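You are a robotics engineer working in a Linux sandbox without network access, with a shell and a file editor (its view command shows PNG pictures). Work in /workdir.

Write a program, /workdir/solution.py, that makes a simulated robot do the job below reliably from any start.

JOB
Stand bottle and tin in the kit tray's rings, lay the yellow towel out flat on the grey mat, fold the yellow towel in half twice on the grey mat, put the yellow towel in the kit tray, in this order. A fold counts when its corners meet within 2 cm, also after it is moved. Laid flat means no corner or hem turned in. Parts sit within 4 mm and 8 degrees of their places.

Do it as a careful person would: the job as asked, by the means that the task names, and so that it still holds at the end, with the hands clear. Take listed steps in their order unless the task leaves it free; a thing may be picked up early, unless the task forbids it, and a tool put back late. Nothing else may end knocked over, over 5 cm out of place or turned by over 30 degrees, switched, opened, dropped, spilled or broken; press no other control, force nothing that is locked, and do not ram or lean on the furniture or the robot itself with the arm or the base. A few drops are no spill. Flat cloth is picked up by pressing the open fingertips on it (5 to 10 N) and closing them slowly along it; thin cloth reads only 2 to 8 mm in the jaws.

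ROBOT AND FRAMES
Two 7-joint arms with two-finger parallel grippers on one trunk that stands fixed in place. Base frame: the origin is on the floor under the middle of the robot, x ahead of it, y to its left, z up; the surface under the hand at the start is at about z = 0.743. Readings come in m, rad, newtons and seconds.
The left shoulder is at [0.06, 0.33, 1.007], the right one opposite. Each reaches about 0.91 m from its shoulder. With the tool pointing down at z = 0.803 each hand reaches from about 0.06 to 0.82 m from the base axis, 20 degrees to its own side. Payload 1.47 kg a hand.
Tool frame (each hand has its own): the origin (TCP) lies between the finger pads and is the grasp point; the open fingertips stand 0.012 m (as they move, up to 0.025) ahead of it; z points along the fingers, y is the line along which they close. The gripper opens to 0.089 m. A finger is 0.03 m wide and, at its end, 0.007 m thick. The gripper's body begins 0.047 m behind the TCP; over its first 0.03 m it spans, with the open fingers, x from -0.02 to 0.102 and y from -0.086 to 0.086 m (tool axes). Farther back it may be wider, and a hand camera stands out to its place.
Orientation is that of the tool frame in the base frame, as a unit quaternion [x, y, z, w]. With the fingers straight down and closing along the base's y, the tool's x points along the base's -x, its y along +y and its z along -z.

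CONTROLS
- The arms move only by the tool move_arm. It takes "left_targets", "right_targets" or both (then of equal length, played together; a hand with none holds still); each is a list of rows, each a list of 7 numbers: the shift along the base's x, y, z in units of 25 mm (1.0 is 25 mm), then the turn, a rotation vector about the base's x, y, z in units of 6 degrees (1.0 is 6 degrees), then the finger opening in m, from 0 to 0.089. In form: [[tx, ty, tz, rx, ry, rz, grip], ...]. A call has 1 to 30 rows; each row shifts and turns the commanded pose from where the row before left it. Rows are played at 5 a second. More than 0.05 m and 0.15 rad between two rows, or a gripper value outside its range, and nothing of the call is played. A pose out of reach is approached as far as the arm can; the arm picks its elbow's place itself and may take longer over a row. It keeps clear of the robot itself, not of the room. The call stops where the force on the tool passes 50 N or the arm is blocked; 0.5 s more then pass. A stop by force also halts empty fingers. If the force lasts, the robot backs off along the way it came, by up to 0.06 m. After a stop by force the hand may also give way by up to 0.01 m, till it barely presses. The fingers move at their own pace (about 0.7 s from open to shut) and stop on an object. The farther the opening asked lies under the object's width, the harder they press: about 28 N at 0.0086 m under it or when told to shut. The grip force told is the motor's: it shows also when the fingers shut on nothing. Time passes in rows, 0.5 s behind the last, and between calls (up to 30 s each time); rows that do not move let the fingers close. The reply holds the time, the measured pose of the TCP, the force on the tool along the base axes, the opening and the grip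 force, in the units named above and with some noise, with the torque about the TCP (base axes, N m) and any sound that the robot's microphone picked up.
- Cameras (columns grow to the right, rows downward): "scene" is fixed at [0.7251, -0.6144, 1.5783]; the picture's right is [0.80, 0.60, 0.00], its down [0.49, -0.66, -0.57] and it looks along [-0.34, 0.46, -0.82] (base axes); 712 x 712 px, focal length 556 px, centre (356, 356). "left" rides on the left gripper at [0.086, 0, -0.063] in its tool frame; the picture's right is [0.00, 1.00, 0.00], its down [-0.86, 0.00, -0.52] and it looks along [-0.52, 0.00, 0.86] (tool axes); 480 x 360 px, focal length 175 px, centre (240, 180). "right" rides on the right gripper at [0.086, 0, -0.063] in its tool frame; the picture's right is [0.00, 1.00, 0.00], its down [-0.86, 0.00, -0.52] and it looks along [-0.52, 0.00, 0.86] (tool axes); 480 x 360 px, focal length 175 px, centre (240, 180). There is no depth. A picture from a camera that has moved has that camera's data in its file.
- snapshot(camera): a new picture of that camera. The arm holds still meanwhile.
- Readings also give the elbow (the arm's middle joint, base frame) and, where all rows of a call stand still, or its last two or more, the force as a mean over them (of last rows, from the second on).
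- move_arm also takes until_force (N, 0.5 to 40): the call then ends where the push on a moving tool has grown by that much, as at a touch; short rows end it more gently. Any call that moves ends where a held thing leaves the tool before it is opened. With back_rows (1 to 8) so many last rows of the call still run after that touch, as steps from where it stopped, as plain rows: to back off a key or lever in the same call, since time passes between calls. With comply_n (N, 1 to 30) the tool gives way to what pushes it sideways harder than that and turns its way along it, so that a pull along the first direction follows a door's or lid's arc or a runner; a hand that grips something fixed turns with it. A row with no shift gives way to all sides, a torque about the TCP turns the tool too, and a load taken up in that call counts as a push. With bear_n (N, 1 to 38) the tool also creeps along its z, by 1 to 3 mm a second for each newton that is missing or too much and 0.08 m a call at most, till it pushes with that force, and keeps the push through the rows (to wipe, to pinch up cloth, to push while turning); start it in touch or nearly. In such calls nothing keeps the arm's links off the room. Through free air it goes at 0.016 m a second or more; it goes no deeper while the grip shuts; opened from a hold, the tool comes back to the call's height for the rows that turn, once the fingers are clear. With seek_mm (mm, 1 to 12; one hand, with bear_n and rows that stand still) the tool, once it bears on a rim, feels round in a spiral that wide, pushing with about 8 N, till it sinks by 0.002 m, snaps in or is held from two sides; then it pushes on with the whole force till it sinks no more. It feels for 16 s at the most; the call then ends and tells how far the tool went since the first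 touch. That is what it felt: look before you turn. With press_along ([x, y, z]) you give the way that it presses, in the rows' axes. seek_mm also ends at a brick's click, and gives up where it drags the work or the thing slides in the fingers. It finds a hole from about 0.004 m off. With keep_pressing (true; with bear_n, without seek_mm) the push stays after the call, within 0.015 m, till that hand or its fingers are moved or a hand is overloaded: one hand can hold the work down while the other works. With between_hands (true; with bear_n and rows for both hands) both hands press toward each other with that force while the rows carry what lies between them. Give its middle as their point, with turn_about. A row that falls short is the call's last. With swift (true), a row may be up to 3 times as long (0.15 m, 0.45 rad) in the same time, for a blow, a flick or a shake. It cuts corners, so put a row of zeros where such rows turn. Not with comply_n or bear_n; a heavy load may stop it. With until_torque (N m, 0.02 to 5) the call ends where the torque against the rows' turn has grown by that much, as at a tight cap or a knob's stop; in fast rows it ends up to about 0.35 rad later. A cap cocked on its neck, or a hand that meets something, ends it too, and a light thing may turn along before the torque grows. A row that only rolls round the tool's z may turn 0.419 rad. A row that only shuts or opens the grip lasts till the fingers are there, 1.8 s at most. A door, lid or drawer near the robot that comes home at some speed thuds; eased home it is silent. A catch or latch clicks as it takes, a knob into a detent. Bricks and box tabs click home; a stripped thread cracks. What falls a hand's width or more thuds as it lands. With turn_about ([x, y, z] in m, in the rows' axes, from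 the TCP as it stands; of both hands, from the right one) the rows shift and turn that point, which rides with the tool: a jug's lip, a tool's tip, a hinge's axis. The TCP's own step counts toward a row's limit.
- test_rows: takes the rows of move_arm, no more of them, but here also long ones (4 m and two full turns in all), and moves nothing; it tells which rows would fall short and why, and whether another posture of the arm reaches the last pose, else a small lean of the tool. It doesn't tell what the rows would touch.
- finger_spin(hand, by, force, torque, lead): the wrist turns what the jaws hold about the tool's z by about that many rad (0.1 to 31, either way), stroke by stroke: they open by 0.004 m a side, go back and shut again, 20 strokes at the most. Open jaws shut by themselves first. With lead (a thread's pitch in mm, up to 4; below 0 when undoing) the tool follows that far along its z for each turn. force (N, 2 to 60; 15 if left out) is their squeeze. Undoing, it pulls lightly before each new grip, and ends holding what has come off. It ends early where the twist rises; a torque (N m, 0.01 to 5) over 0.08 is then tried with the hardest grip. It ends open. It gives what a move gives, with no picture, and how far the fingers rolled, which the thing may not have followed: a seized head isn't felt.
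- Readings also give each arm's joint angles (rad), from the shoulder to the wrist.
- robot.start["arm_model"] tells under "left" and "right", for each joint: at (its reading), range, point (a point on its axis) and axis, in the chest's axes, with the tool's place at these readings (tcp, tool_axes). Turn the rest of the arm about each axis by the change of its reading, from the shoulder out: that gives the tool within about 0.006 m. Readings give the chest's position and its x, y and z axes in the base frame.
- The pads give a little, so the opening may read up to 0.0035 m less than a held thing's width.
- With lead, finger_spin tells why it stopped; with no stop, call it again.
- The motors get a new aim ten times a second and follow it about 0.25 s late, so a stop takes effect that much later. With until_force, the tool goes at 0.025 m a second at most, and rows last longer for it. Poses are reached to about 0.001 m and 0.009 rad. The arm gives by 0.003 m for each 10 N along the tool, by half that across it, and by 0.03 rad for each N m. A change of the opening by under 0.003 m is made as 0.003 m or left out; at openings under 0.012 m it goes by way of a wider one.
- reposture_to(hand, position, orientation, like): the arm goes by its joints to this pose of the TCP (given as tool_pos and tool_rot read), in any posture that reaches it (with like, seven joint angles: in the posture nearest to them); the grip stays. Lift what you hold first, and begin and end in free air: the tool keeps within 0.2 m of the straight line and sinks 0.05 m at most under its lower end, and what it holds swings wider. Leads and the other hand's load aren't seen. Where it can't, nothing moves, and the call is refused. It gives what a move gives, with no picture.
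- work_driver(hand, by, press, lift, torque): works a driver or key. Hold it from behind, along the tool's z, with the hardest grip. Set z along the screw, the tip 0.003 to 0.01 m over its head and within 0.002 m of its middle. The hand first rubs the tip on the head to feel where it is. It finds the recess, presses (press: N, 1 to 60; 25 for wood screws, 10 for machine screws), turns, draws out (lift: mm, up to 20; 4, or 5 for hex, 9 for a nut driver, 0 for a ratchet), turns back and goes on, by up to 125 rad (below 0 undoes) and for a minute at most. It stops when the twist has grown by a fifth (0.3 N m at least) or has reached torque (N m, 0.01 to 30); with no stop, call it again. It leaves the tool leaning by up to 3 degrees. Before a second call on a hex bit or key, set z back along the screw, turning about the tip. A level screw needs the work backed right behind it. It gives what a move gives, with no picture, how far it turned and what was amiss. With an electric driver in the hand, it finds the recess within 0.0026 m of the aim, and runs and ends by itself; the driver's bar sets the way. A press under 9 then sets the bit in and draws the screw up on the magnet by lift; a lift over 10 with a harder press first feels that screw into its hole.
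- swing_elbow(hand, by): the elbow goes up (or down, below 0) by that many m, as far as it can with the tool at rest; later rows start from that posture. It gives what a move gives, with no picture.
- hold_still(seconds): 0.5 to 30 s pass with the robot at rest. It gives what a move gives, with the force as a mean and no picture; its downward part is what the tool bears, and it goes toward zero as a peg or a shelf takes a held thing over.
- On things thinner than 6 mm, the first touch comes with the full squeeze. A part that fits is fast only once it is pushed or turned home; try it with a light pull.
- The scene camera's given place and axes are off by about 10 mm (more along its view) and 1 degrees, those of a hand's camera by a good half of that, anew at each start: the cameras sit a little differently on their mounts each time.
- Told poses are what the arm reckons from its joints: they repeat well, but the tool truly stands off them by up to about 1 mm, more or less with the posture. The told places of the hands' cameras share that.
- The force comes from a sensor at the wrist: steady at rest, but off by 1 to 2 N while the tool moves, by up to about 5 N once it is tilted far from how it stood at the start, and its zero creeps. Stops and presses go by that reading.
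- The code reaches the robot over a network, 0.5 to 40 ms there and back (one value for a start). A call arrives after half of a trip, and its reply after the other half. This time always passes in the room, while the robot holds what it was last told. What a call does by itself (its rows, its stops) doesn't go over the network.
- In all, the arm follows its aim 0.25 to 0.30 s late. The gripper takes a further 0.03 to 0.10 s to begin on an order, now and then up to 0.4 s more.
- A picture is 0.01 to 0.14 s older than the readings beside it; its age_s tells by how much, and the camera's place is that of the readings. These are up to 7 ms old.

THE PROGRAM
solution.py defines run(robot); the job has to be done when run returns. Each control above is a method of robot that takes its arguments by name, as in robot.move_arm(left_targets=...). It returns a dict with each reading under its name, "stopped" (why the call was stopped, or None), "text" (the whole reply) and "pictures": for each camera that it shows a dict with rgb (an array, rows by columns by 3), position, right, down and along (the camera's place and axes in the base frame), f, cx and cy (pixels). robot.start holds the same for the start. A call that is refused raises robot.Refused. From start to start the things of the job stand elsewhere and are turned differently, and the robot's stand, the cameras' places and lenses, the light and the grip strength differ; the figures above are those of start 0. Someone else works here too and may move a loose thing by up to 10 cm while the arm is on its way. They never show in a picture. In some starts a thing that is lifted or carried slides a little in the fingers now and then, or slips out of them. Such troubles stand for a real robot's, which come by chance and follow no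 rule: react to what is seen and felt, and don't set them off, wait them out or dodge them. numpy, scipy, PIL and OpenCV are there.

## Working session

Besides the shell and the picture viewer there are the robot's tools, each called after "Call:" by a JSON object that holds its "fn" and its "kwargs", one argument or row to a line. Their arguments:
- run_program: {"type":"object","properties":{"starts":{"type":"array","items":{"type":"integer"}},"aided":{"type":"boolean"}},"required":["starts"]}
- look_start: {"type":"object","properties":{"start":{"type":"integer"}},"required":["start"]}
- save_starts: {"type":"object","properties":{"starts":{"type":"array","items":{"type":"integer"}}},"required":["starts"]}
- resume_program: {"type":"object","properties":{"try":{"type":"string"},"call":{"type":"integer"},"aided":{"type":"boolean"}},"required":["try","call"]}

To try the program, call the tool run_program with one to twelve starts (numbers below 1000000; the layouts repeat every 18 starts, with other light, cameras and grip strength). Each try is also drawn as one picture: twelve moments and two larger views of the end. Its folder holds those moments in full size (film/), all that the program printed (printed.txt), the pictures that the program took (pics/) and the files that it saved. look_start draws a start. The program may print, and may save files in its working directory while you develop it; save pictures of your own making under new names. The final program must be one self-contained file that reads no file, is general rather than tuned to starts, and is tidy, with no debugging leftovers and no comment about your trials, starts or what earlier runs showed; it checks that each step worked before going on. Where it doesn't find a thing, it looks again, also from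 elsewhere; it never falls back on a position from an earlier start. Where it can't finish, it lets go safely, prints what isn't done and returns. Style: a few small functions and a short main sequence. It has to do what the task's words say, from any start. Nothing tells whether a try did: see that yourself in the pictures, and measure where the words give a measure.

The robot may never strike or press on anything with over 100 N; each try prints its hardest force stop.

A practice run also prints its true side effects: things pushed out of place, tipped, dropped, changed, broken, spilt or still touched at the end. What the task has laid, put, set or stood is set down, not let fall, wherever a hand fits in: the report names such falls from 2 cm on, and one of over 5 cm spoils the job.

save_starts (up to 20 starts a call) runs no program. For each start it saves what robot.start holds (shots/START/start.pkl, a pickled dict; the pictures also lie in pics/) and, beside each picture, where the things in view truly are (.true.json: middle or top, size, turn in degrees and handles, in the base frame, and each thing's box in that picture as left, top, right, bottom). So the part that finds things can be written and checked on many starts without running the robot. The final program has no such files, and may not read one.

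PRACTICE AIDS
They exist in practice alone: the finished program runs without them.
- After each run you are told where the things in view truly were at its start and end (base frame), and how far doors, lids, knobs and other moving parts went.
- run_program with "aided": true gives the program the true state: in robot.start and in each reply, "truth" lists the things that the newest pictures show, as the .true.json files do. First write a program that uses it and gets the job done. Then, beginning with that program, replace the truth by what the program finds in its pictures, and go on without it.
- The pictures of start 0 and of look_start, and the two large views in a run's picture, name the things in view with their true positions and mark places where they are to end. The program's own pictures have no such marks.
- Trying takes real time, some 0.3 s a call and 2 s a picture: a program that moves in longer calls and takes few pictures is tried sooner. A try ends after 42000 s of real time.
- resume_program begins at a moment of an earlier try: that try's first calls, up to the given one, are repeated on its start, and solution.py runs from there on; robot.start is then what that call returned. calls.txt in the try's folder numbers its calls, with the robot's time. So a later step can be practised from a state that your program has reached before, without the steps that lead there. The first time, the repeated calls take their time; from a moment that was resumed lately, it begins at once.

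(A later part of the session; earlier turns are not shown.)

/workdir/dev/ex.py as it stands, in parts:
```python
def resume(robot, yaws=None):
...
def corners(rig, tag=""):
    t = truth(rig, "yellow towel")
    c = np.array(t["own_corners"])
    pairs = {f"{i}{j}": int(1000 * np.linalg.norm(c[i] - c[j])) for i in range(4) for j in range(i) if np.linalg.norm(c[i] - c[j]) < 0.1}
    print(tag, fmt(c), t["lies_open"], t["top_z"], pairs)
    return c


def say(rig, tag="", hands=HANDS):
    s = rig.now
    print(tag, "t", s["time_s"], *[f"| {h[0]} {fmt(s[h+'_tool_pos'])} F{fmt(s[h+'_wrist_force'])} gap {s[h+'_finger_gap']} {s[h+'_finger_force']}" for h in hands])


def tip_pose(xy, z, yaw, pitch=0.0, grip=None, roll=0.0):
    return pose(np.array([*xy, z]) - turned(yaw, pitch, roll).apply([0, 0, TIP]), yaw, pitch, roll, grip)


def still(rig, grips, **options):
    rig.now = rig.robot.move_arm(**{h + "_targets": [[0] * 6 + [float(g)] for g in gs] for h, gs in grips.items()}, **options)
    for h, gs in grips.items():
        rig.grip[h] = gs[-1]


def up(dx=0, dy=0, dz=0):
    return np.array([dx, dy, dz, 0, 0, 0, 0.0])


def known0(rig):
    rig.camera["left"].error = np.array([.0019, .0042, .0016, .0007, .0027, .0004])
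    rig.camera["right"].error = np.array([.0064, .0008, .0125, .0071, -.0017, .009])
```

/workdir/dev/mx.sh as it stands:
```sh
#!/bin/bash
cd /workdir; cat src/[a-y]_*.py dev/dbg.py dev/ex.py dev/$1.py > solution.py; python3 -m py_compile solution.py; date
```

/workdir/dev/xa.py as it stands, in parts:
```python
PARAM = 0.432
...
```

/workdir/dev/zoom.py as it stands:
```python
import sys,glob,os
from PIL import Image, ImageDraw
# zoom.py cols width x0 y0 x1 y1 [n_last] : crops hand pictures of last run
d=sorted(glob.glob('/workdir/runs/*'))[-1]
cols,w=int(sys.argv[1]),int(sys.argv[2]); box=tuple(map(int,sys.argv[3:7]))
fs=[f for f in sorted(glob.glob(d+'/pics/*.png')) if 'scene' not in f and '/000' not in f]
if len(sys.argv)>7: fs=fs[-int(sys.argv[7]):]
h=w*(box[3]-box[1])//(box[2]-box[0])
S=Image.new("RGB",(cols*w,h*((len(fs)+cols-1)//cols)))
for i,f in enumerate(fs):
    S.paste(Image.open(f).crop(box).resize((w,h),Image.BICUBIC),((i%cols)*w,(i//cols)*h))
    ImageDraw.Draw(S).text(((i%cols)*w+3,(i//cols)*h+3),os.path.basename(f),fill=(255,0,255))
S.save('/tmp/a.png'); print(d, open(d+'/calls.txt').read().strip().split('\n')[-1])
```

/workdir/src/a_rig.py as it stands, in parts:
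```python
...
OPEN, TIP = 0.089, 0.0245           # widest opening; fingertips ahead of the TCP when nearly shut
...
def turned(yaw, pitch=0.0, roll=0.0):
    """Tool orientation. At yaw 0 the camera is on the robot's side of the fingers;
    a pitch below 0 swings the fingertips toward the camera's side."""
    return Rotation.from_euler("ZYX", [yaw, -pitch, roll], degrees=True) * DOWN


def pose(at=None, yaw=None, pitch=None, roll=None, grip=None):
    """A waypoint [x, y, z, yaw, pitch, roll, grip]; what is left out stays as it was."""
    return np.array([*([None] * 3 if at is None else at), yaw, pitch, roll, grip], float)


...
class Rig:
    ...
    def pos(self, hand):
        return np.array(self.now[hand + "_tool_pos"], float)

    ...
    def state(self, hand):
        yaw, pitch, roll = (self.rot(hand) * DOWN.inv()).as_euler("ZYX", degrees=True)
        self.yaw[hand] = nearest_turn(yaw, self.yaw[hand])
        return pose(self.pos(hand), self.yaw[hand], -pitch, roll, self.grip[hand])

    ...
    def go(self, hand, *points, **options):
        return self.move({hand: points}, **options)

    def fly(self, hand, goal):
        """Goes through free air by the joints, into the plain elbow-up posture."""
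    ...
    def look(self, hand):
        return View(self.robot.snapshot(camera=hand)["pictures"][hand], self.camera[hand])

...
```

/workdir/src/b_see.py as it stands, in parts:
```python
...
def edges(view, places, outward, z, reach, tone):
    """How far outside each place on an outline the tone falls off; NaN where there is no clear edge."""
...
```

```bash
cd /workdir && cat src/c_things.py dev/dbg.py dev/m1.py dev/x10.py dev/e9.py
```

```text
# ---------------------------------------------------------------- the table

class Table:
    """Where the mat and the tray are. Places on the mat are given ahead of and left of its middle."""

    def __init__(self, mat):
        self.middle, self.turn = mat[:2], mat[2]
        self.axes = heading([self.turn, self.turn + 90])
        self.tray, self.rings = None, {}

    def at(self, ahead, left):
        return self.middle + self.axes @ [ahead, left]

    def local(self, xy):
        return (np.asarray(xy) - self.middle) @ self.axes

    def floor(self, xy):
        return MAT_Z if np.abs(self.local(xy)).max() < MAT_SIZE / 2 else TABLE_Z


def survey(rig):
    """Finds the mat, and uses its edges to correct the poses of both hands' cameras."""
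    for x, y in ((0.56, 0.25), (0.48, 0.2), (0.66, 0.2)):
        views = [rig.look_from(h, [x, y * SIDE[h], 1.17], -30) for h in HANDS]
        mat = find_mat(views)
        if mat is not None:
            break
    else:
        raise Trouble("the mat was not found")
    for hand, other in (HANDS, HANDS[::-1]):
        rig.park(other)
        side = SIDE[hand]
        views.append(rig.look_from(hand, [mat[0] - 0.03, mat[1] + 0.04 * side, 1.10], -20))
        for yaw in (90, 180, 270):
            rig.go(hand, pose([mat[0], mat[1] + 0.05 * side, 0.92], yaw * side, 0))
            views.append(rig.look(hand))
    return Table(calibrate(views, mat))


def locate_tray(rig, table):
    """Finds the tray, and tells its rings apart by their width."""
    for ahead, left in ((-0.01, -0.3), (0.07, -0.3), (-0.07, -0.38), (0.0, -0.2)):
        view = rig.look_from("right", [*table.at(ahead, left), 1.13])
        found = find_tray(view)
        if found:
            table.tray, rings = found
            rings.sort(key=lambda ring: fit_round(view, TIN.ring, ring, darkness)[1]
                       - fit_round(view, BOTTLE.ring, ring, darkness)[1])
            table.rings = {BOTTLE: rings[0], TIN: rings[1]}
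            log("tray", table.tray, rings, [[fit_round(view, t.ring, r, darkness)[1] for t in (BOTTLE, TIN)] for r in rings])
            return
    raise Trouble("the tray was not found")


# ---------------------------------------------------------------- bottle and tin

def distance(hand, xy):
    return np.linalg.norm(np.asarray(xy) - SHOULDER[hand][:2])


def lean_for(hand, *places):
    """The pitch that the hand needs to reach all these places."""
    far = max(distance(hand, xy) for xy in places)
    return -np.interp(far, [0.68, 0.75, 0.80, 0.84, 0.87], [0, 15, 30, 45, 62])


def holding(hand, thing, xy, foot, pitch, grip=None):
    """The waypoint at which the hand holds the thing with its foot at that place and height."""
    yaw = 180 * SIDE[hand] + (bearing(xy - SHOULDER[hand][:2]) if pitch < -1 else 0)
    tcp = np.array([*xy, foot + thing.hold]) - turned(yaw, pitch).apply([0, 0, 0.012])
    return pose(tcp, yaw, pitch, 0, grip)


def search(rig, table, thing, hand, near=None):
    """Looks for a standing thing, first where it is expected, then all over the table."""
    side = SIDE[hand]
    eyes = [(0.68, 0.22 * side), (0.78, 0.2 * side), (0.66, 0.42 * side), (0.55, 0.0), (0.42, 0.3 * side)]
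    for eye in ([] if near is None else [near]) + eyes:
        view = rig.look_from(hand, [*eye, 1.14], -30)
        place = find_thing(view, thing)
        if place is not None:
            return place, view
    return None, view


def pick(rig, table, hand, thing, place, goal):
    """Takes the thing from about that place, leaning as far as is needed there and at the goal.
    Gives its true place, or None if it is not in the hand."""
    for _ in range(4):
        floor, pitch = table.floor(place), lean_for(hand, place, goal)
        above = holding(hand, thing, place, floor + 0.08, pitch, OPEN)
        rig.fly(hand, rig.eye_pose(hand, [*place, 1.0], above[3], pitch))
        seen = find_thing(rig.look(hand), thing, floor)
        log("pick", hand, thing.name, place, seen, pitch)
        if seen is None:
            return None
        shift, place = np.linalg.norm(seen - place), seen
        if shift > 0.015:
            continue
        rig.go(hand, holding(hand, thing, place, floor + 0.08, pitch))
        again = find_thing(rig.look(hand), thing, floor)
        log("  again", again, true_place(rig, thing))
        if again is not None and np.linalg.norm(again - place) < 0.006:
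            rig.go(hand, holding(hand, thing, place, floor + 0.03, pitch), step=0.02)
            if rig.go(hand, holding(hand, thing, place, floor, pitch), until_force=8):
                rig.go(hand, pose(grip=thing.width + 0.008), pose(grip=thing.width - 0.007), pose())
                log("  gripped", rig.gap(hand), rig.now[hand + "_finger_force"], true_place(rig, thing))
                if holds(rig, hand, thing):
                    return place, pitch
            rig.go(hand, pose(grip=OPEN))
        rig.rise(hand)
    return None


def holds(rig, hand, thing):
    return abs(rig.gap(hand) - thing.width) < 0.0045 and rig.now[hand + "_finger_force"] > 8


def set_down(rig, hand, thing, xy, floor, pitch):
    """Lowers the held thing till it bears; gives how far above the floor its foot then seems to be."""
    target = holding(hand, thing, xy, floor, pitch)
    rig.go(hand, target - [0, 0, 0.005, 0, 0, 0, 0], until_force=4, step=0.004)
    log("  set down", rig.pos(hand) - target[:3], rig.force(hand), true_place(rig, thing))
    return rig.pos(hand)[2] - target[2]


def let_go(rig, hand, thing):
    rig.go(hand, pose(grip=thing.width + 0.012), pose(), pose(rig.pos(hand) + [0, 0, 0.07]), step=0.02)
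    rig.go(hand, pose([None, None, 0.96], grip=OPEN))


def detour(hand, start, goal, obstacles):
    """A place to pass on the way that keeps clear of the obstacles, and the clearance then left."""
    grid = Plan((start + goal) / 2, 0.6, 0.03).xy.reshape(-1, 2)
    vias = np.array([xy for xy in grid if distance(hand, xy) <= max(distance(hand, start), distance(hand, goal))])
    shares = np.linspace(0.1, 1, 10)[:, None]
    ways = np.concatenate([end + shares * (vias[:, None] - end) for end in (start, goal)], 1)
    room = KDTree(obstacles).query(ways)[0].min(1)
    length = np.linalg.norm(vias - start, axis=1) + np.linalg.norm(vias - goal, axis=1)
    best = np.argmin(length + 20 * np.maximum(0.06 - room, 0))
    return vias[best], room[best]


def obstacles_in(view, thing):
    """Places taken up by the towel and by the other of the two things."""
    plan = Plan([0.6, 0.15], 0.9, 0.01)
    places = [plan.xy[has(yellowness, view.colours(plan.xy, 0.75))], [[9.0, 9.0]]]
    other = TIN if thing is BOTTLE else BOTTLE
    place = find_thing(view, other)
    if place is not None:
        margin = other.width / 2 + (0.06 if other is BOTTLE else 0)
        places += [place + margin * heading(np.arange(0, 360, 20)).T, [place]]
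    return np.concatenate(places)


def bring(rig, table, thing, spot):
    """The left hand brings a thing to a spot on the mat, where the right hand reaches it."""
    place = None
    for _ in range(4):
        place, view = search(rig, table, thing, "left", place)
        if place is None:
            break
        if np.linalg.norm(place - spot) < 0.03:
            return
        taken = pick(rig, table, "left", thing, place, spot)
        if taken:
            place, pitch = taken
            via, room = detour("left", place, spot, obstacles_in(view, thing))
            foot = MAT_Z + (0.018 if room > 0.035 else 0.044)
            log("  via", via, room)
            rig.go("left", *[holding("left", thing, xy, foot, pitch) for xy in (place, via, spot)], step=0.025)
            if holds(rig, "left", thing):
                set_down(rig, "left", thing, spot, MAT_Z, pitch)
                let_go(rig, "left", thing)
                return
            log("  LOST", true_place(rig, thing))
            place = rig.pos("left")[:2]
            let_go(rig, "left", thing)
    raise Trouble(f"the {thing.name} could not be brought to the mat")


def insert(rig, table, thing, place):
    """Carries the held thing over the tray, looks at its ring and lowers it in; True if it is seated."""
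    ring, rim = table.rings[thing], TABLE_Z + thing.ring[1][1]
    foot = max(rim, WALL_Z) + 0.010
    beside = ring - turned(-180).apply(rig.camera["right"].mount)[:2]
    rig.go("right", *[holding("right", thing, xy, foot, 0) for xy in (place, beside)], step=0.025)
    if not holds(rig, "right", thing):
        return False
    ring, share = fit_round(rig.look("right"), thing.ring, ring, darkness)
    log("ring", ring, share, true_place(rig, thing), rig.pos("right"))
    table.rings[thing] = ring
    rig.go("right", holding("right", thing, ring, foot, 0), step=0.02)
    if set_down(rig, "right", thing, ring, TRAY_Z, 0) > 0.005:
        rig.go("right", pose(), pose(), bear_n=8, seek_mm=6)
        log("  SEEK", rig.now["text"][-400:])
    return True


def seated(rig, table, thing):
    ring = table.rings[thing]
    rig.go("right", rig.eye_pose("right", [*ring, 1.0], -180, 0))
    place = find_thing(rig.look("right"), thing, TRAY_Z)
    log("seated?", place, ring, true_place(rig, thing))
    return place is not None and np.linalg.norm(place - ring) < 0.004


def stand_in_rings(rig, table):
    """The tall bottle is moved out of the way first and put in last, so that it is never in the hand's way."""
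    spots = {BOTTLE: table.at(-0.08, -0.03), TIN: table.at(0.09, 0.03)}
    rig.park("right")
    for thing in (BOTTLE, TIN):
        bring(rig, table, thing, spots[thing])
    rig.park("left")
    locate_tray(rig, table)
    for thing in (TIN, BOTTLE):
        place = spots[thing]
        for _ in range(4):
            taken = pick(rig, table, "right", thing, place, place)
            if taken:
                insert(rig, table, thing, taken[0])
                let_go(rig, "right", thing)
                if seated(rig, table, thing):
                    break
            place, _ = search(rig, table, thing, "right", place)
            if place is None:
                raise Trouble(f"the {thing.name} is lost")
        else:
            raise Trouble(f"the {thing.name} is not in its ring")




LOG = open("log.txt", "w")


def fmt(a):
    if isinstance(a, str): return a
    if isinstance(a, (list, tuple)): return "[" + " ".join(fmt(x) for x in a) + "]"
    if isinstance(a, np.ndarray): return fmt(a.tolist())
    if isinstance(a, (float, np.floating)): return f"{a:.4f}".rstrip("0").replace("0.", ".") if abs(a) < 1 else f"{a:.3f}".rstrip("0") if abs(a) < 2 else f"{a:.1f}"
    return str(a)


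def log(*a):
    print(*[fmt(x) for x in a], file=LOG, flush=True)


def note(rig):
    s = rig.now
    for l in s["text"].split("\n"):
        if "out of reach" in l: log("   !!", s["time_s"], l[:10], l[l.find(": row"):][:130])
    if s["stopped"] and "as much as was asked" not in s["stopped"]: log("   !! stop", s["time_s"], s["stopped"][:150])


def truth(rig, name):
    if "truth" not in rig.robot.start: return None
    for cam in ("scene", "right", "left"):
        for t in rig.robot.snapshot(camera=cam).get("truth", []):
            if name in t["name"]: return t


def true_place(rig, thing):
    ts = [t for t in rig.now.get("truth", []) if thing.name in t["name"]]
    t = truth(rig, thing.name)
    return t and ["true", t["centre"][:2], t["foot_top_z"][0], t["tilt"]]


def show(rig, tag="", hands=HANDS):
    s = rig.now
    log(tag, "t", s["time_s"], *[f"| {h[0]} {fmt(s[h+'_tool_pos'])} F{fmt(s[h+'_wrist_force'])} gap {s[h+'_finger_gap']} {s[h+'_finger_force']}" for h in hands])


def run(robot):
    rig = Rig(robot)
    try:
        table = survey(rig)
        log("mat", table.middle, table.turn, truth(rig, "mat"), [rig.camera[h].error for h in HANDS])
        stand_in_rings(rig, table)
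    except Trouble as e:
        print("TROUBLE", e)
def run(robot):
    rig = resume(robot); known0(rig)
    y = -0.0925; xe = 0.3257; xs = 0.470
    xr = xs - 0.012
    rig.go("left", tip_pose([xe - 0.03, y], 0.78, 0, 20, OPEN))
    for dx in (0.0, 0.02, 0.04):
        rig.go("right", tip_pose([xr + dx, y], 0.746 + 0.005, -180, -10, 0), step=0.01, turn=4)
        c = corners(rig); v = rig.look("left")
    xr += dx; y = c[:, 1].mean()
    xl = xr - 0.128
    rig.go("right", tip_pose([xr, y], 0.746 + 0.005, -180, 3, 0), step=0.01, turn=4); corners(rig)
    L = tip_pose([xl, y], 0.752, 0, 10, 0.05)
    rig.go("left", L + up(dz=0.04), L, step=0.016); rig.look("left")
    still(rig, {"left": [0.04, 0.03, 0.02, 0.013, 0, 0]})
    say(rig, "shut"); corners(rig); rig.look("left")
    def both(dy, dz):
        return tip_pose([xl, y + dy], 0.746 + dz, 0, 10, 0), tip_pose([xr, y + dy], 0.746 + dz, -180, 3, 0)
    def path(ps): return dict(zip(HANDS, zip(*[both(*p) for p in ps])))
    rig.move(path(((0, 0.03), (0, 0.08), (0.03, 0.157), (0.06, 0.157))), step=0.03)
    say(rig, "up"); corners(rig); rig.look("left")
    rig.move(path(((0.04, 0.13), (-0.04, 0.062), (-0.08, 0.022), (-0.105, 0.009))), step=0.025)
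    say(rig, "down"); corners(rig)
    still(rig, {h: [0.03] for h in HANDS})
    rig.move({h: [pose(rig.pos(h) + [-0.01 * SIDE[h], -0.01, 0.03]), pose(rig.pos(h) + [-0.04 * SIDE[h], -0.01, 0.1])] for h in HANDS})
    rig.go("left", pose([0.3, 0.25, 0.95]))
    rig.go("right", pose([0.42, y - 0.05, 0.87], -180, -10, 0, OPEN))
    corners(rig, "end"); rig.look("right")
def run(robot):
    robot.start = robot.hold_still(seconds=0.5)
    b = Bot(robot)
    t=b.towel(); c=np.array(t["own_corners"])[:,:2]
    R={"left":tool(270),"right":tool(-270)}
    pl=(c[0]+c[3])/2+[-0.006,-0.012]; pr=(c[1]+c[2])/2+[-0.006,0.016]
    b.pinch2({"left":(pl,R["left"]),"right":(pr,R["right"])},g=0.04)
    P={"left":pl,"right":pr}
    b.path({h:[([*P[h],0.85],R[h],None),([P[h][0]-0.02,P[h][1],0.925],R[h],None),([P[h][0]-0.04,P[h][1],0.925],R[h],None)] for h in HANDS},step=0.03)
    b.path({h:[([P[h][0]+dx+0.04,P[h][1],z],R[h],None) for dx,z in ((-0.06,0.90),(0.02,0.83),(0.06,0.79),(0.085,0.775))] for h in HANDS},step=0.025)
    b.still({"left":[0.06],"right":[0.06]})
    b.path({"left":[([pl[0]+0.125,pl[1],0.86],None,None),([0.35,0.2,0.95],tool(135),0.089),([0.35,0.2,0.95],tool(0),0.089)],"right":[([pr[0]+0.125,pr[1],0.86],None,None),([0.45,-0.095,0.9],tool(-180,-10),0.089),(None,None,None)]},turn=0.14)
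    spread(b.towel()); b.snap("right")
```

```bash
cd /workdir && head -c 300 solution.py && tail -25 solution.py && cat dev/x16.py && cat runs/043_start0/calls.txt | tail -30
```

```text
"""Packs a polishing kit: bottle and tin go into the tray's rings, then the towel is spread,
folded twice on the mat and laid in the tray. Lengths are in m, angles in degrees."""
from collections import namedtuple

import cv2
import numpy as np
from scipy import ndimage
from scipy.optimize import ledef known0(rig):
    rig.camera["left"].error = np.array([.0019, .0042, .0016, .0007, .0027, .0004])
    rig.camera["right"].error = np.array([.0064, .0008, .0125, .0071, -.0017, .009])
PARAM = 0.432
def run(robot):
    rig = resume(robot); known0(rig)
    rig.go("left", pose([0.3, -0.1, 0.9]), pose([0.3, 0.25, 0.95]))
    x = PARAM
    rig.fly("right", tip_pose([0.41, -0.21], 0.86, -180, 0, OPEN))
    v = rig.look("right")
    ys = -0.21 - np.nanmedian(edges(v, np.c_[x + np.linspace(-0.01, 0.01, 5), np.full(5, -0.21)], np.array([[0, -1.0]]), 0.75, 0.025, yellowness))
    print("spine", ys)
    tip = np.array([x, ys + 0.016])
    rig.go("right", tip_pose(tip, 0.79, -180, 0, 0.05), tip_pose(tip, 0.7495, -180, 0, 0.05), step=0.015); rig.look("right")
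    tip = tip + [0, 0.006]
    rig.go("right", tip_pose(tip, 0.7505, -180, 0, 0.03), tip_pose(tip + [0, 0.004], 0.752, -180, 0, 0.013), pose(grip=0), pose()); say(rig, "reshut", ["right"]); corners(rig); rig.look("right")
    Q = rig.state("right")
    goal = np.array([0.348 + x - 0.432, -0.413 - 0.05]) - tip
    rig.go("right", Q + up(0, -0.005, 0.02), Q + up(-0.01, -0.03, 0.05), Q + up(goal[0] * 0.8, goal[1] * 0.6, 0.05), step=0.02)
    corners(rig, "over"); rig.look("right")
    rig.go("right", Q + up(goal[0], goal[1] + 0.02, 0.045), Q + up(goal[0], goal[1] - 0.01, 0.02), Q + up(goal[0], goal[1] - 0.02, 0.006), step=0.02)
    corners(rig, "down")
    still(rig, {"right": [0.03]})
    rig.go("right", pose(rig.pos("right") + [0, -0.005, 0.03]), pose([0.37, -0.413, 0.89], -180, -10, 0, OPEN))
    corners(rig, "end"); rig.look("right")
def run(robot):
    rig = resume(robot); known0(rig); rig.grip = {h: 0 for h in HANDS}
    still(rig, {"right": [0.03]})
    rig.go("right", pose(rig.pos("right") + [0.01, -0.01, 0.03]), pose(rig.pos("right") + [0.1, -0.1, 0.1]), pose([0.55, -0.5, 0.95]))
    tip = (rig.pos("left") + rig.rot("left").apply([0, 0, TIP]))[:2] + [0, 0.008]
    rig.go("left", tip_pose(tip, 0.748, 0, 0), step=0.005)
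    still(rig, {"left": [0] * 3}, bear_n=4); say(rig, "low", ["left"])
    r = max((PARAM, -PARAM), key=lambda r: -turned(0, 0, r).apply([0, 0, 1])[1])
    rig.go("left", tip_pose(tip, 0.750, 0, 0, roll=r), turn=6); say(rig, "rolled", ["left"]); rig.look("left")
    rig.go("left", tip_pose(tip, 0.754, 0, 0, roll=r / 3), turn=6)
    rig.go("left", pose(grip=0.03), tip_pose(tip, 0.79, 0, 0, 0.05), step=0.015); corners(rig, "free")
    rig.go("left", tip_pose(tip + [-0.03, 0], 0.78, 0, 30, OPEN)); rig.look("left")
    rig.now = robot.hold_still(seconds=4); corners(rig, "later"); rig.look("left")
    rig.go("left", tip_pose(tip, 0.79, 0, 0, 0.05), tip_pose(tip + [0, -0.005], 0.750, 0, 0, 0.05), step=0.015); rig.look("left")
    rig.go("left", tip_pose(tip, 0.751, 0, 0, 0.02), pose(grip=0), pose()); say(rig, "reshut", ["left"]); corners(rig); rig.look("left")
    Q = rig.state("left")
    d = np.array([1, 1]) / 2 ** 0.5
    rig.go("left", *[Q + up(*d * s, dz) for s, dz in ((0.01, 0.04), (0.05, 0.11), (0.09, 0.18), (0.10, 0.22))], step=0.025)
    corners(rig, "up"); rig.look("left")
    rig.go("left", *[Q + up(*d * s, dz) for s, dz in ((0.17, 0.20), (0.16, 0.165), (0.11, 0.11), (0.05, 0.05), (0.01, 0.015), (0, 0.008))], step=0.025)
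    corners(rig, "down")
    still(rig, {"left": [0.03]})
    rig.go("left", pose(rig.pos("left") + [0, -0.01, 0.03]), pose(rig.pos("left") + [0.05, 0.06, 0.09], 0, -10, 0, OPEN))
    corners(rig, "end"); rig.look("left")
91 124.1 s snapshot
92 124.1 s snapshot
93 125.0 s move_arm
94 127.8 s move_arm
95 128.9 s move_arm
96 130.1 s move_arm
97 132.3 s move_arm
98 132.3 s snapshot
99 133.7 s move_arm
100 136.0 s move_arm
101 136.0 s snapshot
102 137.7 s move_arm
103 137.7 s snapshot
104 142.2 s hold_still
105 142.2 s snapshot
106 142.3 s snapshot
107 144.4 s move_arm
108 144.4 s snapshot
109 146.4 s move_arm
110 146.4 s snapshot
111 146.4 s snapshot
112 149.3 s move_arm
113 149.3 s snapshot
114 149.3 s snapshot
115 153.1 s move_arm
116 153.1 s snapshot
117 154.3 s move_arm
118 155.8 s move_arm
119 155.8 s snapshot
120 155.8 s snapshot
```

Call:
{"fn": "resume_program", "kwargs": {
  "try": "043_start0",
  "call": 104,
  "aided": true
}}

```text
start 0: the program ran to its end; ended at 166 s after 21 calls; force stops 0; side effects: none; picture: runs/044_start0/film.png
truly, at the start (base frame, m): polish bottle middle [0.681, 0.111, 0.801], turned -45.0 degrees; wax tin middle [0.585, 0.234, 0.76], turned -76.0 degrees; yellow towel middle [0.304, 0.205, 0.758], its own corners [[0.215, 0.309, 0.759], [0.288, 0.253, 0.741], [0.276, 0.049, 0.744], [0.428, 0.167, 0.741]], 32% lying open; grey mat top [0.395, -0.095, 0.743], turned -90.0 degrees; kit tray top [0.348, -0.413, 0.744], turned -90.0 degrees; kit tray middle [0.381, -0.413, 0.757], turned -90.0 degrees
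truly, at the end (base frame, m): polish bottle middle [0.681, 0.111, 0.801], turned -45.0 degrees; wax tin middle [0.585, 0.234, 0.76], turned -76.0 degrees; yellow towel middle [0.345, -0.423, 0.748], its own corners [[0.27, -0.367, 0.748], [0.28, -0.348, 0.746], [0.284, -0.337, 0.745], [0.274, -0.365, 0.747]], 27% lying open; grey mat top [0.395, -0.095, 0.743], turned -90.0 degrees; kit tray top [0.348, -0.413, 0.744], turned -90.0 degrees; kit tray middle [0.381, -0.413, 0.757], turned -90.0 degrees
spine -0.21947345087266482
reshut t 158.3 | r [.4319 -.1935 .7768] F[.1 -.7 1.7] gap 0.0036 11.2
 [[.355 -.083 .748] [.363 -.086 .744] [.369 -.065 .744] [.359 -.08 .747]] 0.25 0.773 {'10': 9, '20': 23, '21': 21, '30': 5, '31': 7, '32': 18}
over [[.292 -.253 .744] [.304 -.237 .745] [.308 -.223 .744] [.297 -.25 .744]] 0.23 0.821 {'10': 20, '20': 34, '21': 14, '30': 5, '31': 14, '32': 29}
down [[.27 -.367 .749] [.28 -.348 .746] [.284 -.337 .745] [.274 -.366 .747]] 0.26 0.778 {'10': 21, '20': 33, '21': 11, '30': 4, '31': 19, '32': 30}
end [[.27 -.367 .748] [.28 -.348 .746] [.284 -.337 .745] [.274 -.365 .747]] 0.27 0.771 {'10': 21, '20': 33, '21': 11, '30': 4, '31': 18, '32': 29}
```

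```bash
cd /workdir && python3 dev/zoom.py 3 560 0 0 480 360 5
```

```text
/workdir/runs/044_start0 125 166.1 s snapshot
```

View /tmp/a.png

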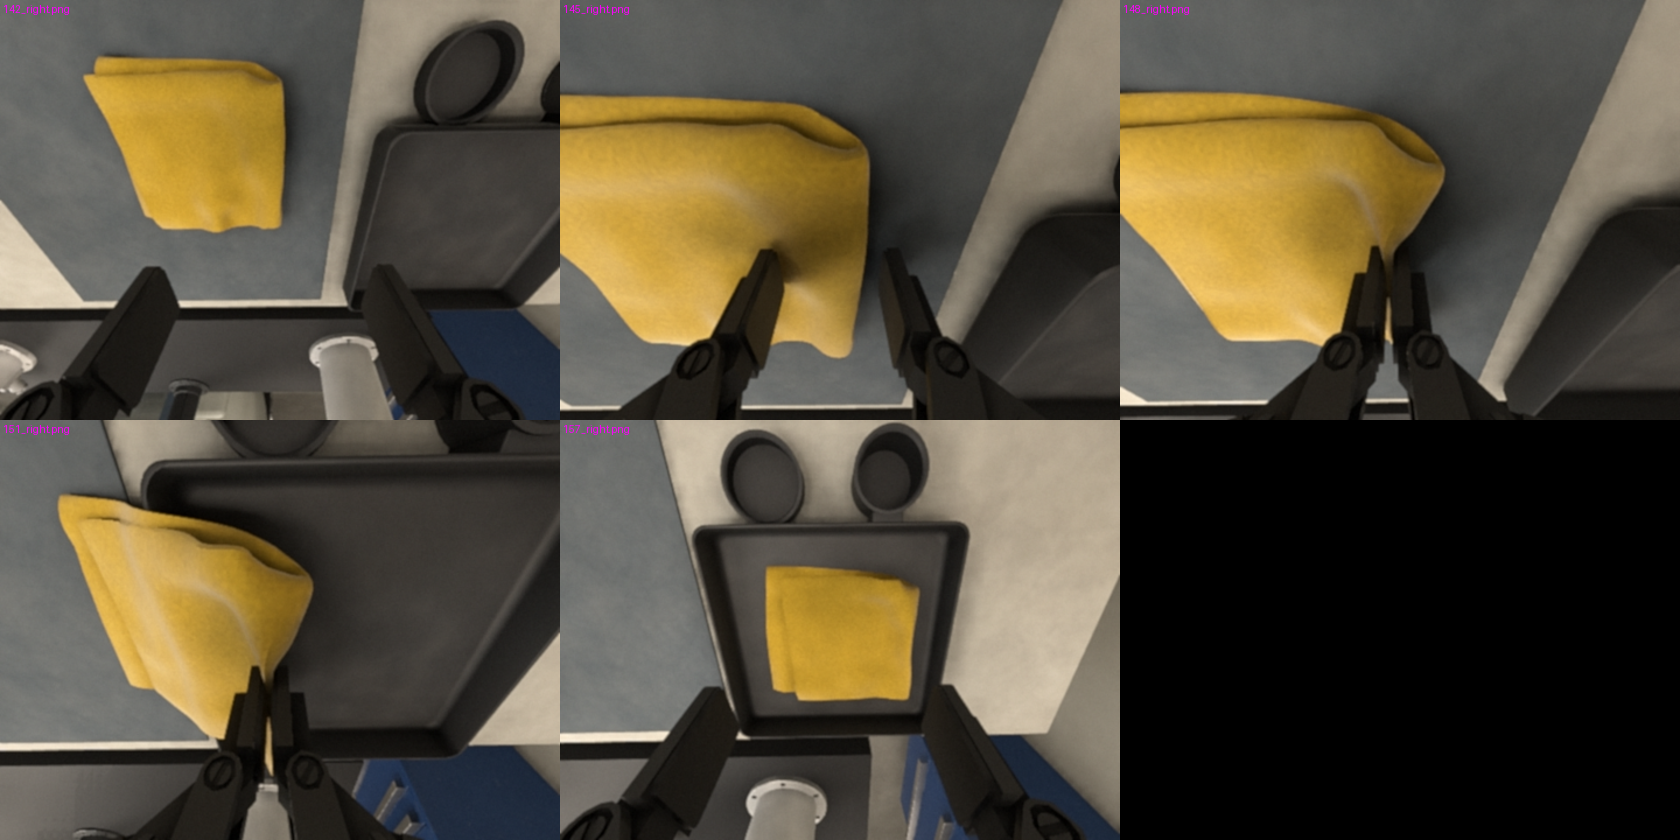

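```bash
cd /workdir && cat > dev/x18.py <<'EOF'
def run(robot):
    rig = resume(robot); known0(rig)
    x, bite, z, roll, opening = PARAM
    rig.go("left", pose([None, None, 0.86]), pose([0.27, 0.1, 0.9]))
    rig.fly("right", tip_pose([0.41, -0.21], 0.86, -180, 0, OPEN))
    v = rig.look("right")
    ys = -0.21 - np.nanmedian(edges(v, np.c_[x + np.linspace(-0.01, 0.01, 5), np.full(5, -0.21)], np.array([[0, -1.0]]), 0.75, 0.025, yellowness))
    print("spine", ys); corners(rig, "before")
    r = max((roll, -roll), key=lambda r: turned(-180, 0, r).apply([0, 0, 1])[1])
    def at(g, rr, dz=0.0, dy=0.0):
        # the inner fingertip stays at (ys + bite, z)
        side = turned(-180, 0, rr).apply([0, 1, 0]); side = side * np.sign(side[1])
        c = np.array([x, ys + bite + dy, z + dz]) - side * g / 2
        c[2] = max(c[2], 0.7445 + dz + (g / 2 + 0.007) * abs(side[2]))
        return tip_pose(c[:2], c[2], -180, 0, g, rr)
    rig.go("right", at(opening, r, 0.04, -0.01), at(opening, r, 0, -0.005), at(opening, r), step=0.012); rig.look("right"); say(rig, "down", ["right"])
    rig.go("right", *[at(g, r) for g in (opening - 0.006, 0.013, 0.0)], pose(), pose()); say(rig, "reshut", ["right"]); corners(rig); rig.look("right")
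    rig.go("right", at(0, r, 0.02, -0.005), at(0, 0, 0.05, -0.03), step=0.02); Q = rig.state("right")
    tip = Q[:2]
    goal = np.array([0.348 + x - 0.432, -0.413 - 0.05]) - tip
    rig.go("right", Q + up(goal[0] * 0.8, goal[1] * 0.6, 0.0), step=0.02)
    corners(rig, "over"); rig.look("right")
    rig.go("right", Q + up(goal[0], goal[1] + 0.02, -0.005), Q + up(goal[0], goal[1] - 0.01, -0.03), Q + up(goal[0], goal[1] - 0.02, -0.044), step=0.02)
    still(rig, {"right": [0.03]})
    rig.go("right", pose(rig.pos("right") + [0, -0.005, 0.03]), pose([0.37, -0.413, 0.89], -180, -10, 0, OPEN))
    corners(rig, "end"); rig.look("right")
EOF
(echo "PARAM = (0.432, 0.016, 0.750, 0, 0.025)"; cat dev/x18.py) > dev/xa.py; dev/mx.sh xa
```

```text
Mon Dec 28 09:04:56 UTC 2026
```

Call:
{"fn": "resume_program", "kwargs": {
  "try": "036_start0",
  "call": 96,
  "aided": true
}}

```text
start 0: the program ran to its end; ended at 149 s after 22 calls; force stops 0; side effects: none; picture: runs/045_start0/film.png
truly, at the start (base frame, m): polish bottle middle [0.681, 0.111, 0.801], turned -45.0 degrees; wax tin middle [0.585, 0.234, 0.76], turned -76.0 degrees; yellow towel middle [0.304, 0.205, 0.758], its own corners [[0.215, 0.309, 0.759], [0.288, 0.253, 0.741], [0.276, 0.049, 0.744], [0.428, 0.167, 0.741]], 32% lying open; grey mat top [0.395, -0.095, 0.743], turned -90.0 degrees; kit tray top [0.348, -0.413, 0.744], turned -90.0 degrees; kit tray middle [0.381, -0.413, 0.757], turned -90.0 degrees
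truly, at the end (base frame, m): polish bottle middle [0.681, 0.111, 0.801], turned -45.0 degrees; wax tin middle [0.585, 0.234, 0.76], turned -76.0 degrees; yellow towel middle [0.352, -0.414, 0.748], its own corners [[0.274, -0.353, 0.746], [0.288, -0.349, 0.746], [0.298, -0.328, 0.745], [0.284, -0.343, 0.751]], 28% lying open; grey mat top [0.395, -0.095, 0.743], turned -90.0 degrees; kit tray top [0.348, -0.413, 0.744], turned -90.0 degrees; kit tray middle [0.381, -0.413, 0.757], turned -90.0 degrees
spine -0.22340052268575747
before [[.353 -.085 .746] [.363 -.086 .745] [.368 -.067 .744] [.357 -.084 .744]] 0.28 0.762 {'10': 10, '20': 23, '21': 19, '30': 4, '31': 6, '32': 20}
down t 139.7 | r [.4326 -.2195 .7745] F[.2 -.1 .2] gap 0.0245 0.0
reshut t 141.2 | r [.4321 -.2077 .7746] F[-.2 -.6 .4] gap 0.002 27.9
 [[.35 -.09 .746] [.363 -.086 .745] [.369 -.067 .744] [.357 -.083 .746]] 0.27 0.767 {'10': 13, '20': 29, '21': 19, '30': 9, '31': 6, '32': 20}
over [[.297 -.256 .744] [.311 -.251 .744] [.319 -.23 .744] [.306 -.246 .744]] 0.25 0.811 {'10': 14, '20': 34, '21': 22, '30': 13, '31': 7, '32': 20}
end [[.274 -.353 .746] [.288 -.349 .746] [.298 -.328 .745] [.284 -.343 .751]] 0.28 0.764 {'10': 14, '20': 34, '21': 23, '30': 14, '31': 8, '32': 21}
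```

```bash
cd /workdir && python3 dev/zoom.py 3 500 0 0 480 360 5
```

```text
/workdir/runs/045_start0 118 149.2 s snapshot
```

View /tmp/a.png

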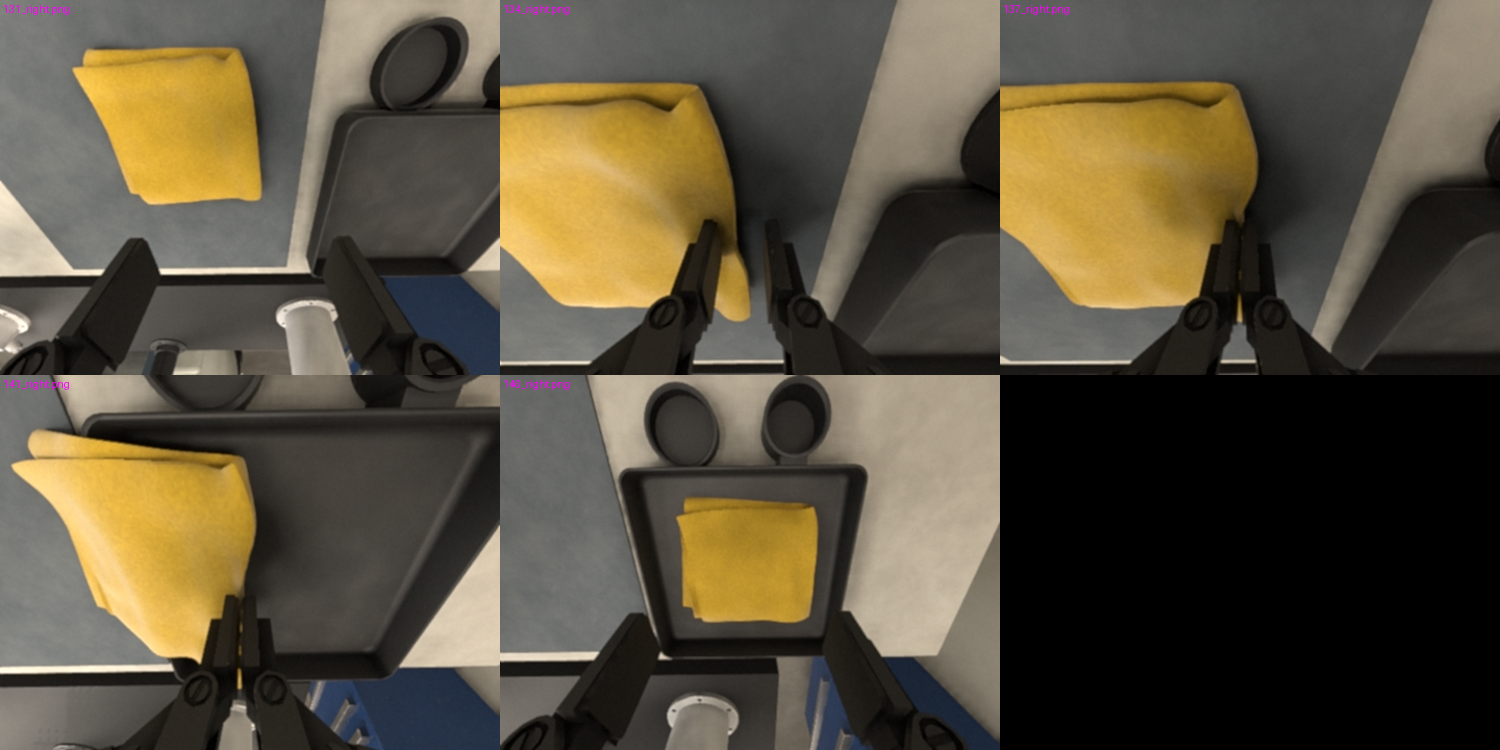

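```bash
cd /workdir && (echo "PARAM = (0.425, 0.024, 0.752, 25, 0.035)"; cat dev/x18.py) > dev/xa.py; dev/mx.sh xa
```

```text
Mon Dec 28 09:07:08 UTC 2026
```

Call:
{"fn": "resume_program", "kwargs": {
  "try": "036_start0",
  "call": 96,
  "aided": true
}}

```text
start 0: the program ran to its end; ended at 150 s after 22 calls; force stops 0; side effects: none; picture: runs/046_start0/film.png
truly, at the start (base frame, m): polish bottle middle [0.681, 0.111, 0.801], turned -45.0 degrees; wax tin middle [0.585, 0.234, 0.76], turned -76.0 degrees; yellow towel middle [0.304, 0.205, 0.758], its own corners [[0.215, 0.309, 0.759], [0.288, 0.253, 0.741], [0.276, 0.049, 0.744], [0.428, 0.167, 0.741]], 32% lying open; grey mat top [0.395, -0.095, 0.743], turned -90.0 degrees; kit tray top [0.348, -0.413, 0.744], turned -90.0 degrees; kit tray middle [0.381, -0.413, 0.757], turned -90.0 degrees
truly, at the end (base frame, m): polish bottle middle [0.681, 0.111, 0.801], turned -45.0 degrees; wax tin middle [0.585, 0.234, 0.76], turned -76.0 degrees; yellow towel middle [0.352, -0.416, 0.748], its own corners [[0.274, -0.353, 0.747], [0.288, -0.354, 0.745], [0.298, -0.33, 0.745], [0.283, -0.343, 0.752]], 28% lying open; grey mat top [0.395, -0.095, 0.743], turned -90.0 degrees; kit tray top [0.348, -0.413, 0.744], turned -90.0 degrees; kit tray middle [0.381, -0.413, 0.757], turned -90.0 degrees
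spine -0.22414840762174254
before [[.353 -.085 .746] [.363 -.086 .745] [.368 -.067 .744] [.357 -.084 .744]] 0.28 0.762 {'10': 10, '20': 23, '21': 19, '30': 4, '31': 6, '32': 20}
down t 139.7 | r [.4255 -.2264 .7773] F[-.1 -.7 -.2] gap 0.0348 0.0
reshut t 141.2 | r [.4244 -.2111 .774] F[-.1 -.8 -.3] gap 0.002 28.0
 [[.353 -.077 .745] [.363 -.084 .744] [.369 -.062 .744] [.357 -.075 .744]] 0.26 0.761 {'10': 12, '20': 21, '21': 22, '30': 4, '31': 10, '32': 17}
over [[.3 -.252 .744] [.312 -.257 .744] [.322 -.233 .744] [.307 -.246 .744]] 0.24 0.811 {'10': 13, '20': 29, '21': 25, '30': 9, '31': 12, '32': 19}
end [[.274 -.353 .747] [.288 -.354 .745] [.298 -.33 .745] [.283 -.343 .752]] 0.28 0.763 {'10': 14, '20': 33, '21': 25, '30': 14, '31': 13, '32': 21}
```

```bash
cd /workdir && python3 dev/zoom.py 4 400 100 30 400 330 4
```

```text
/workdir/runs/046_start0 118 149.6 s snapshot
```

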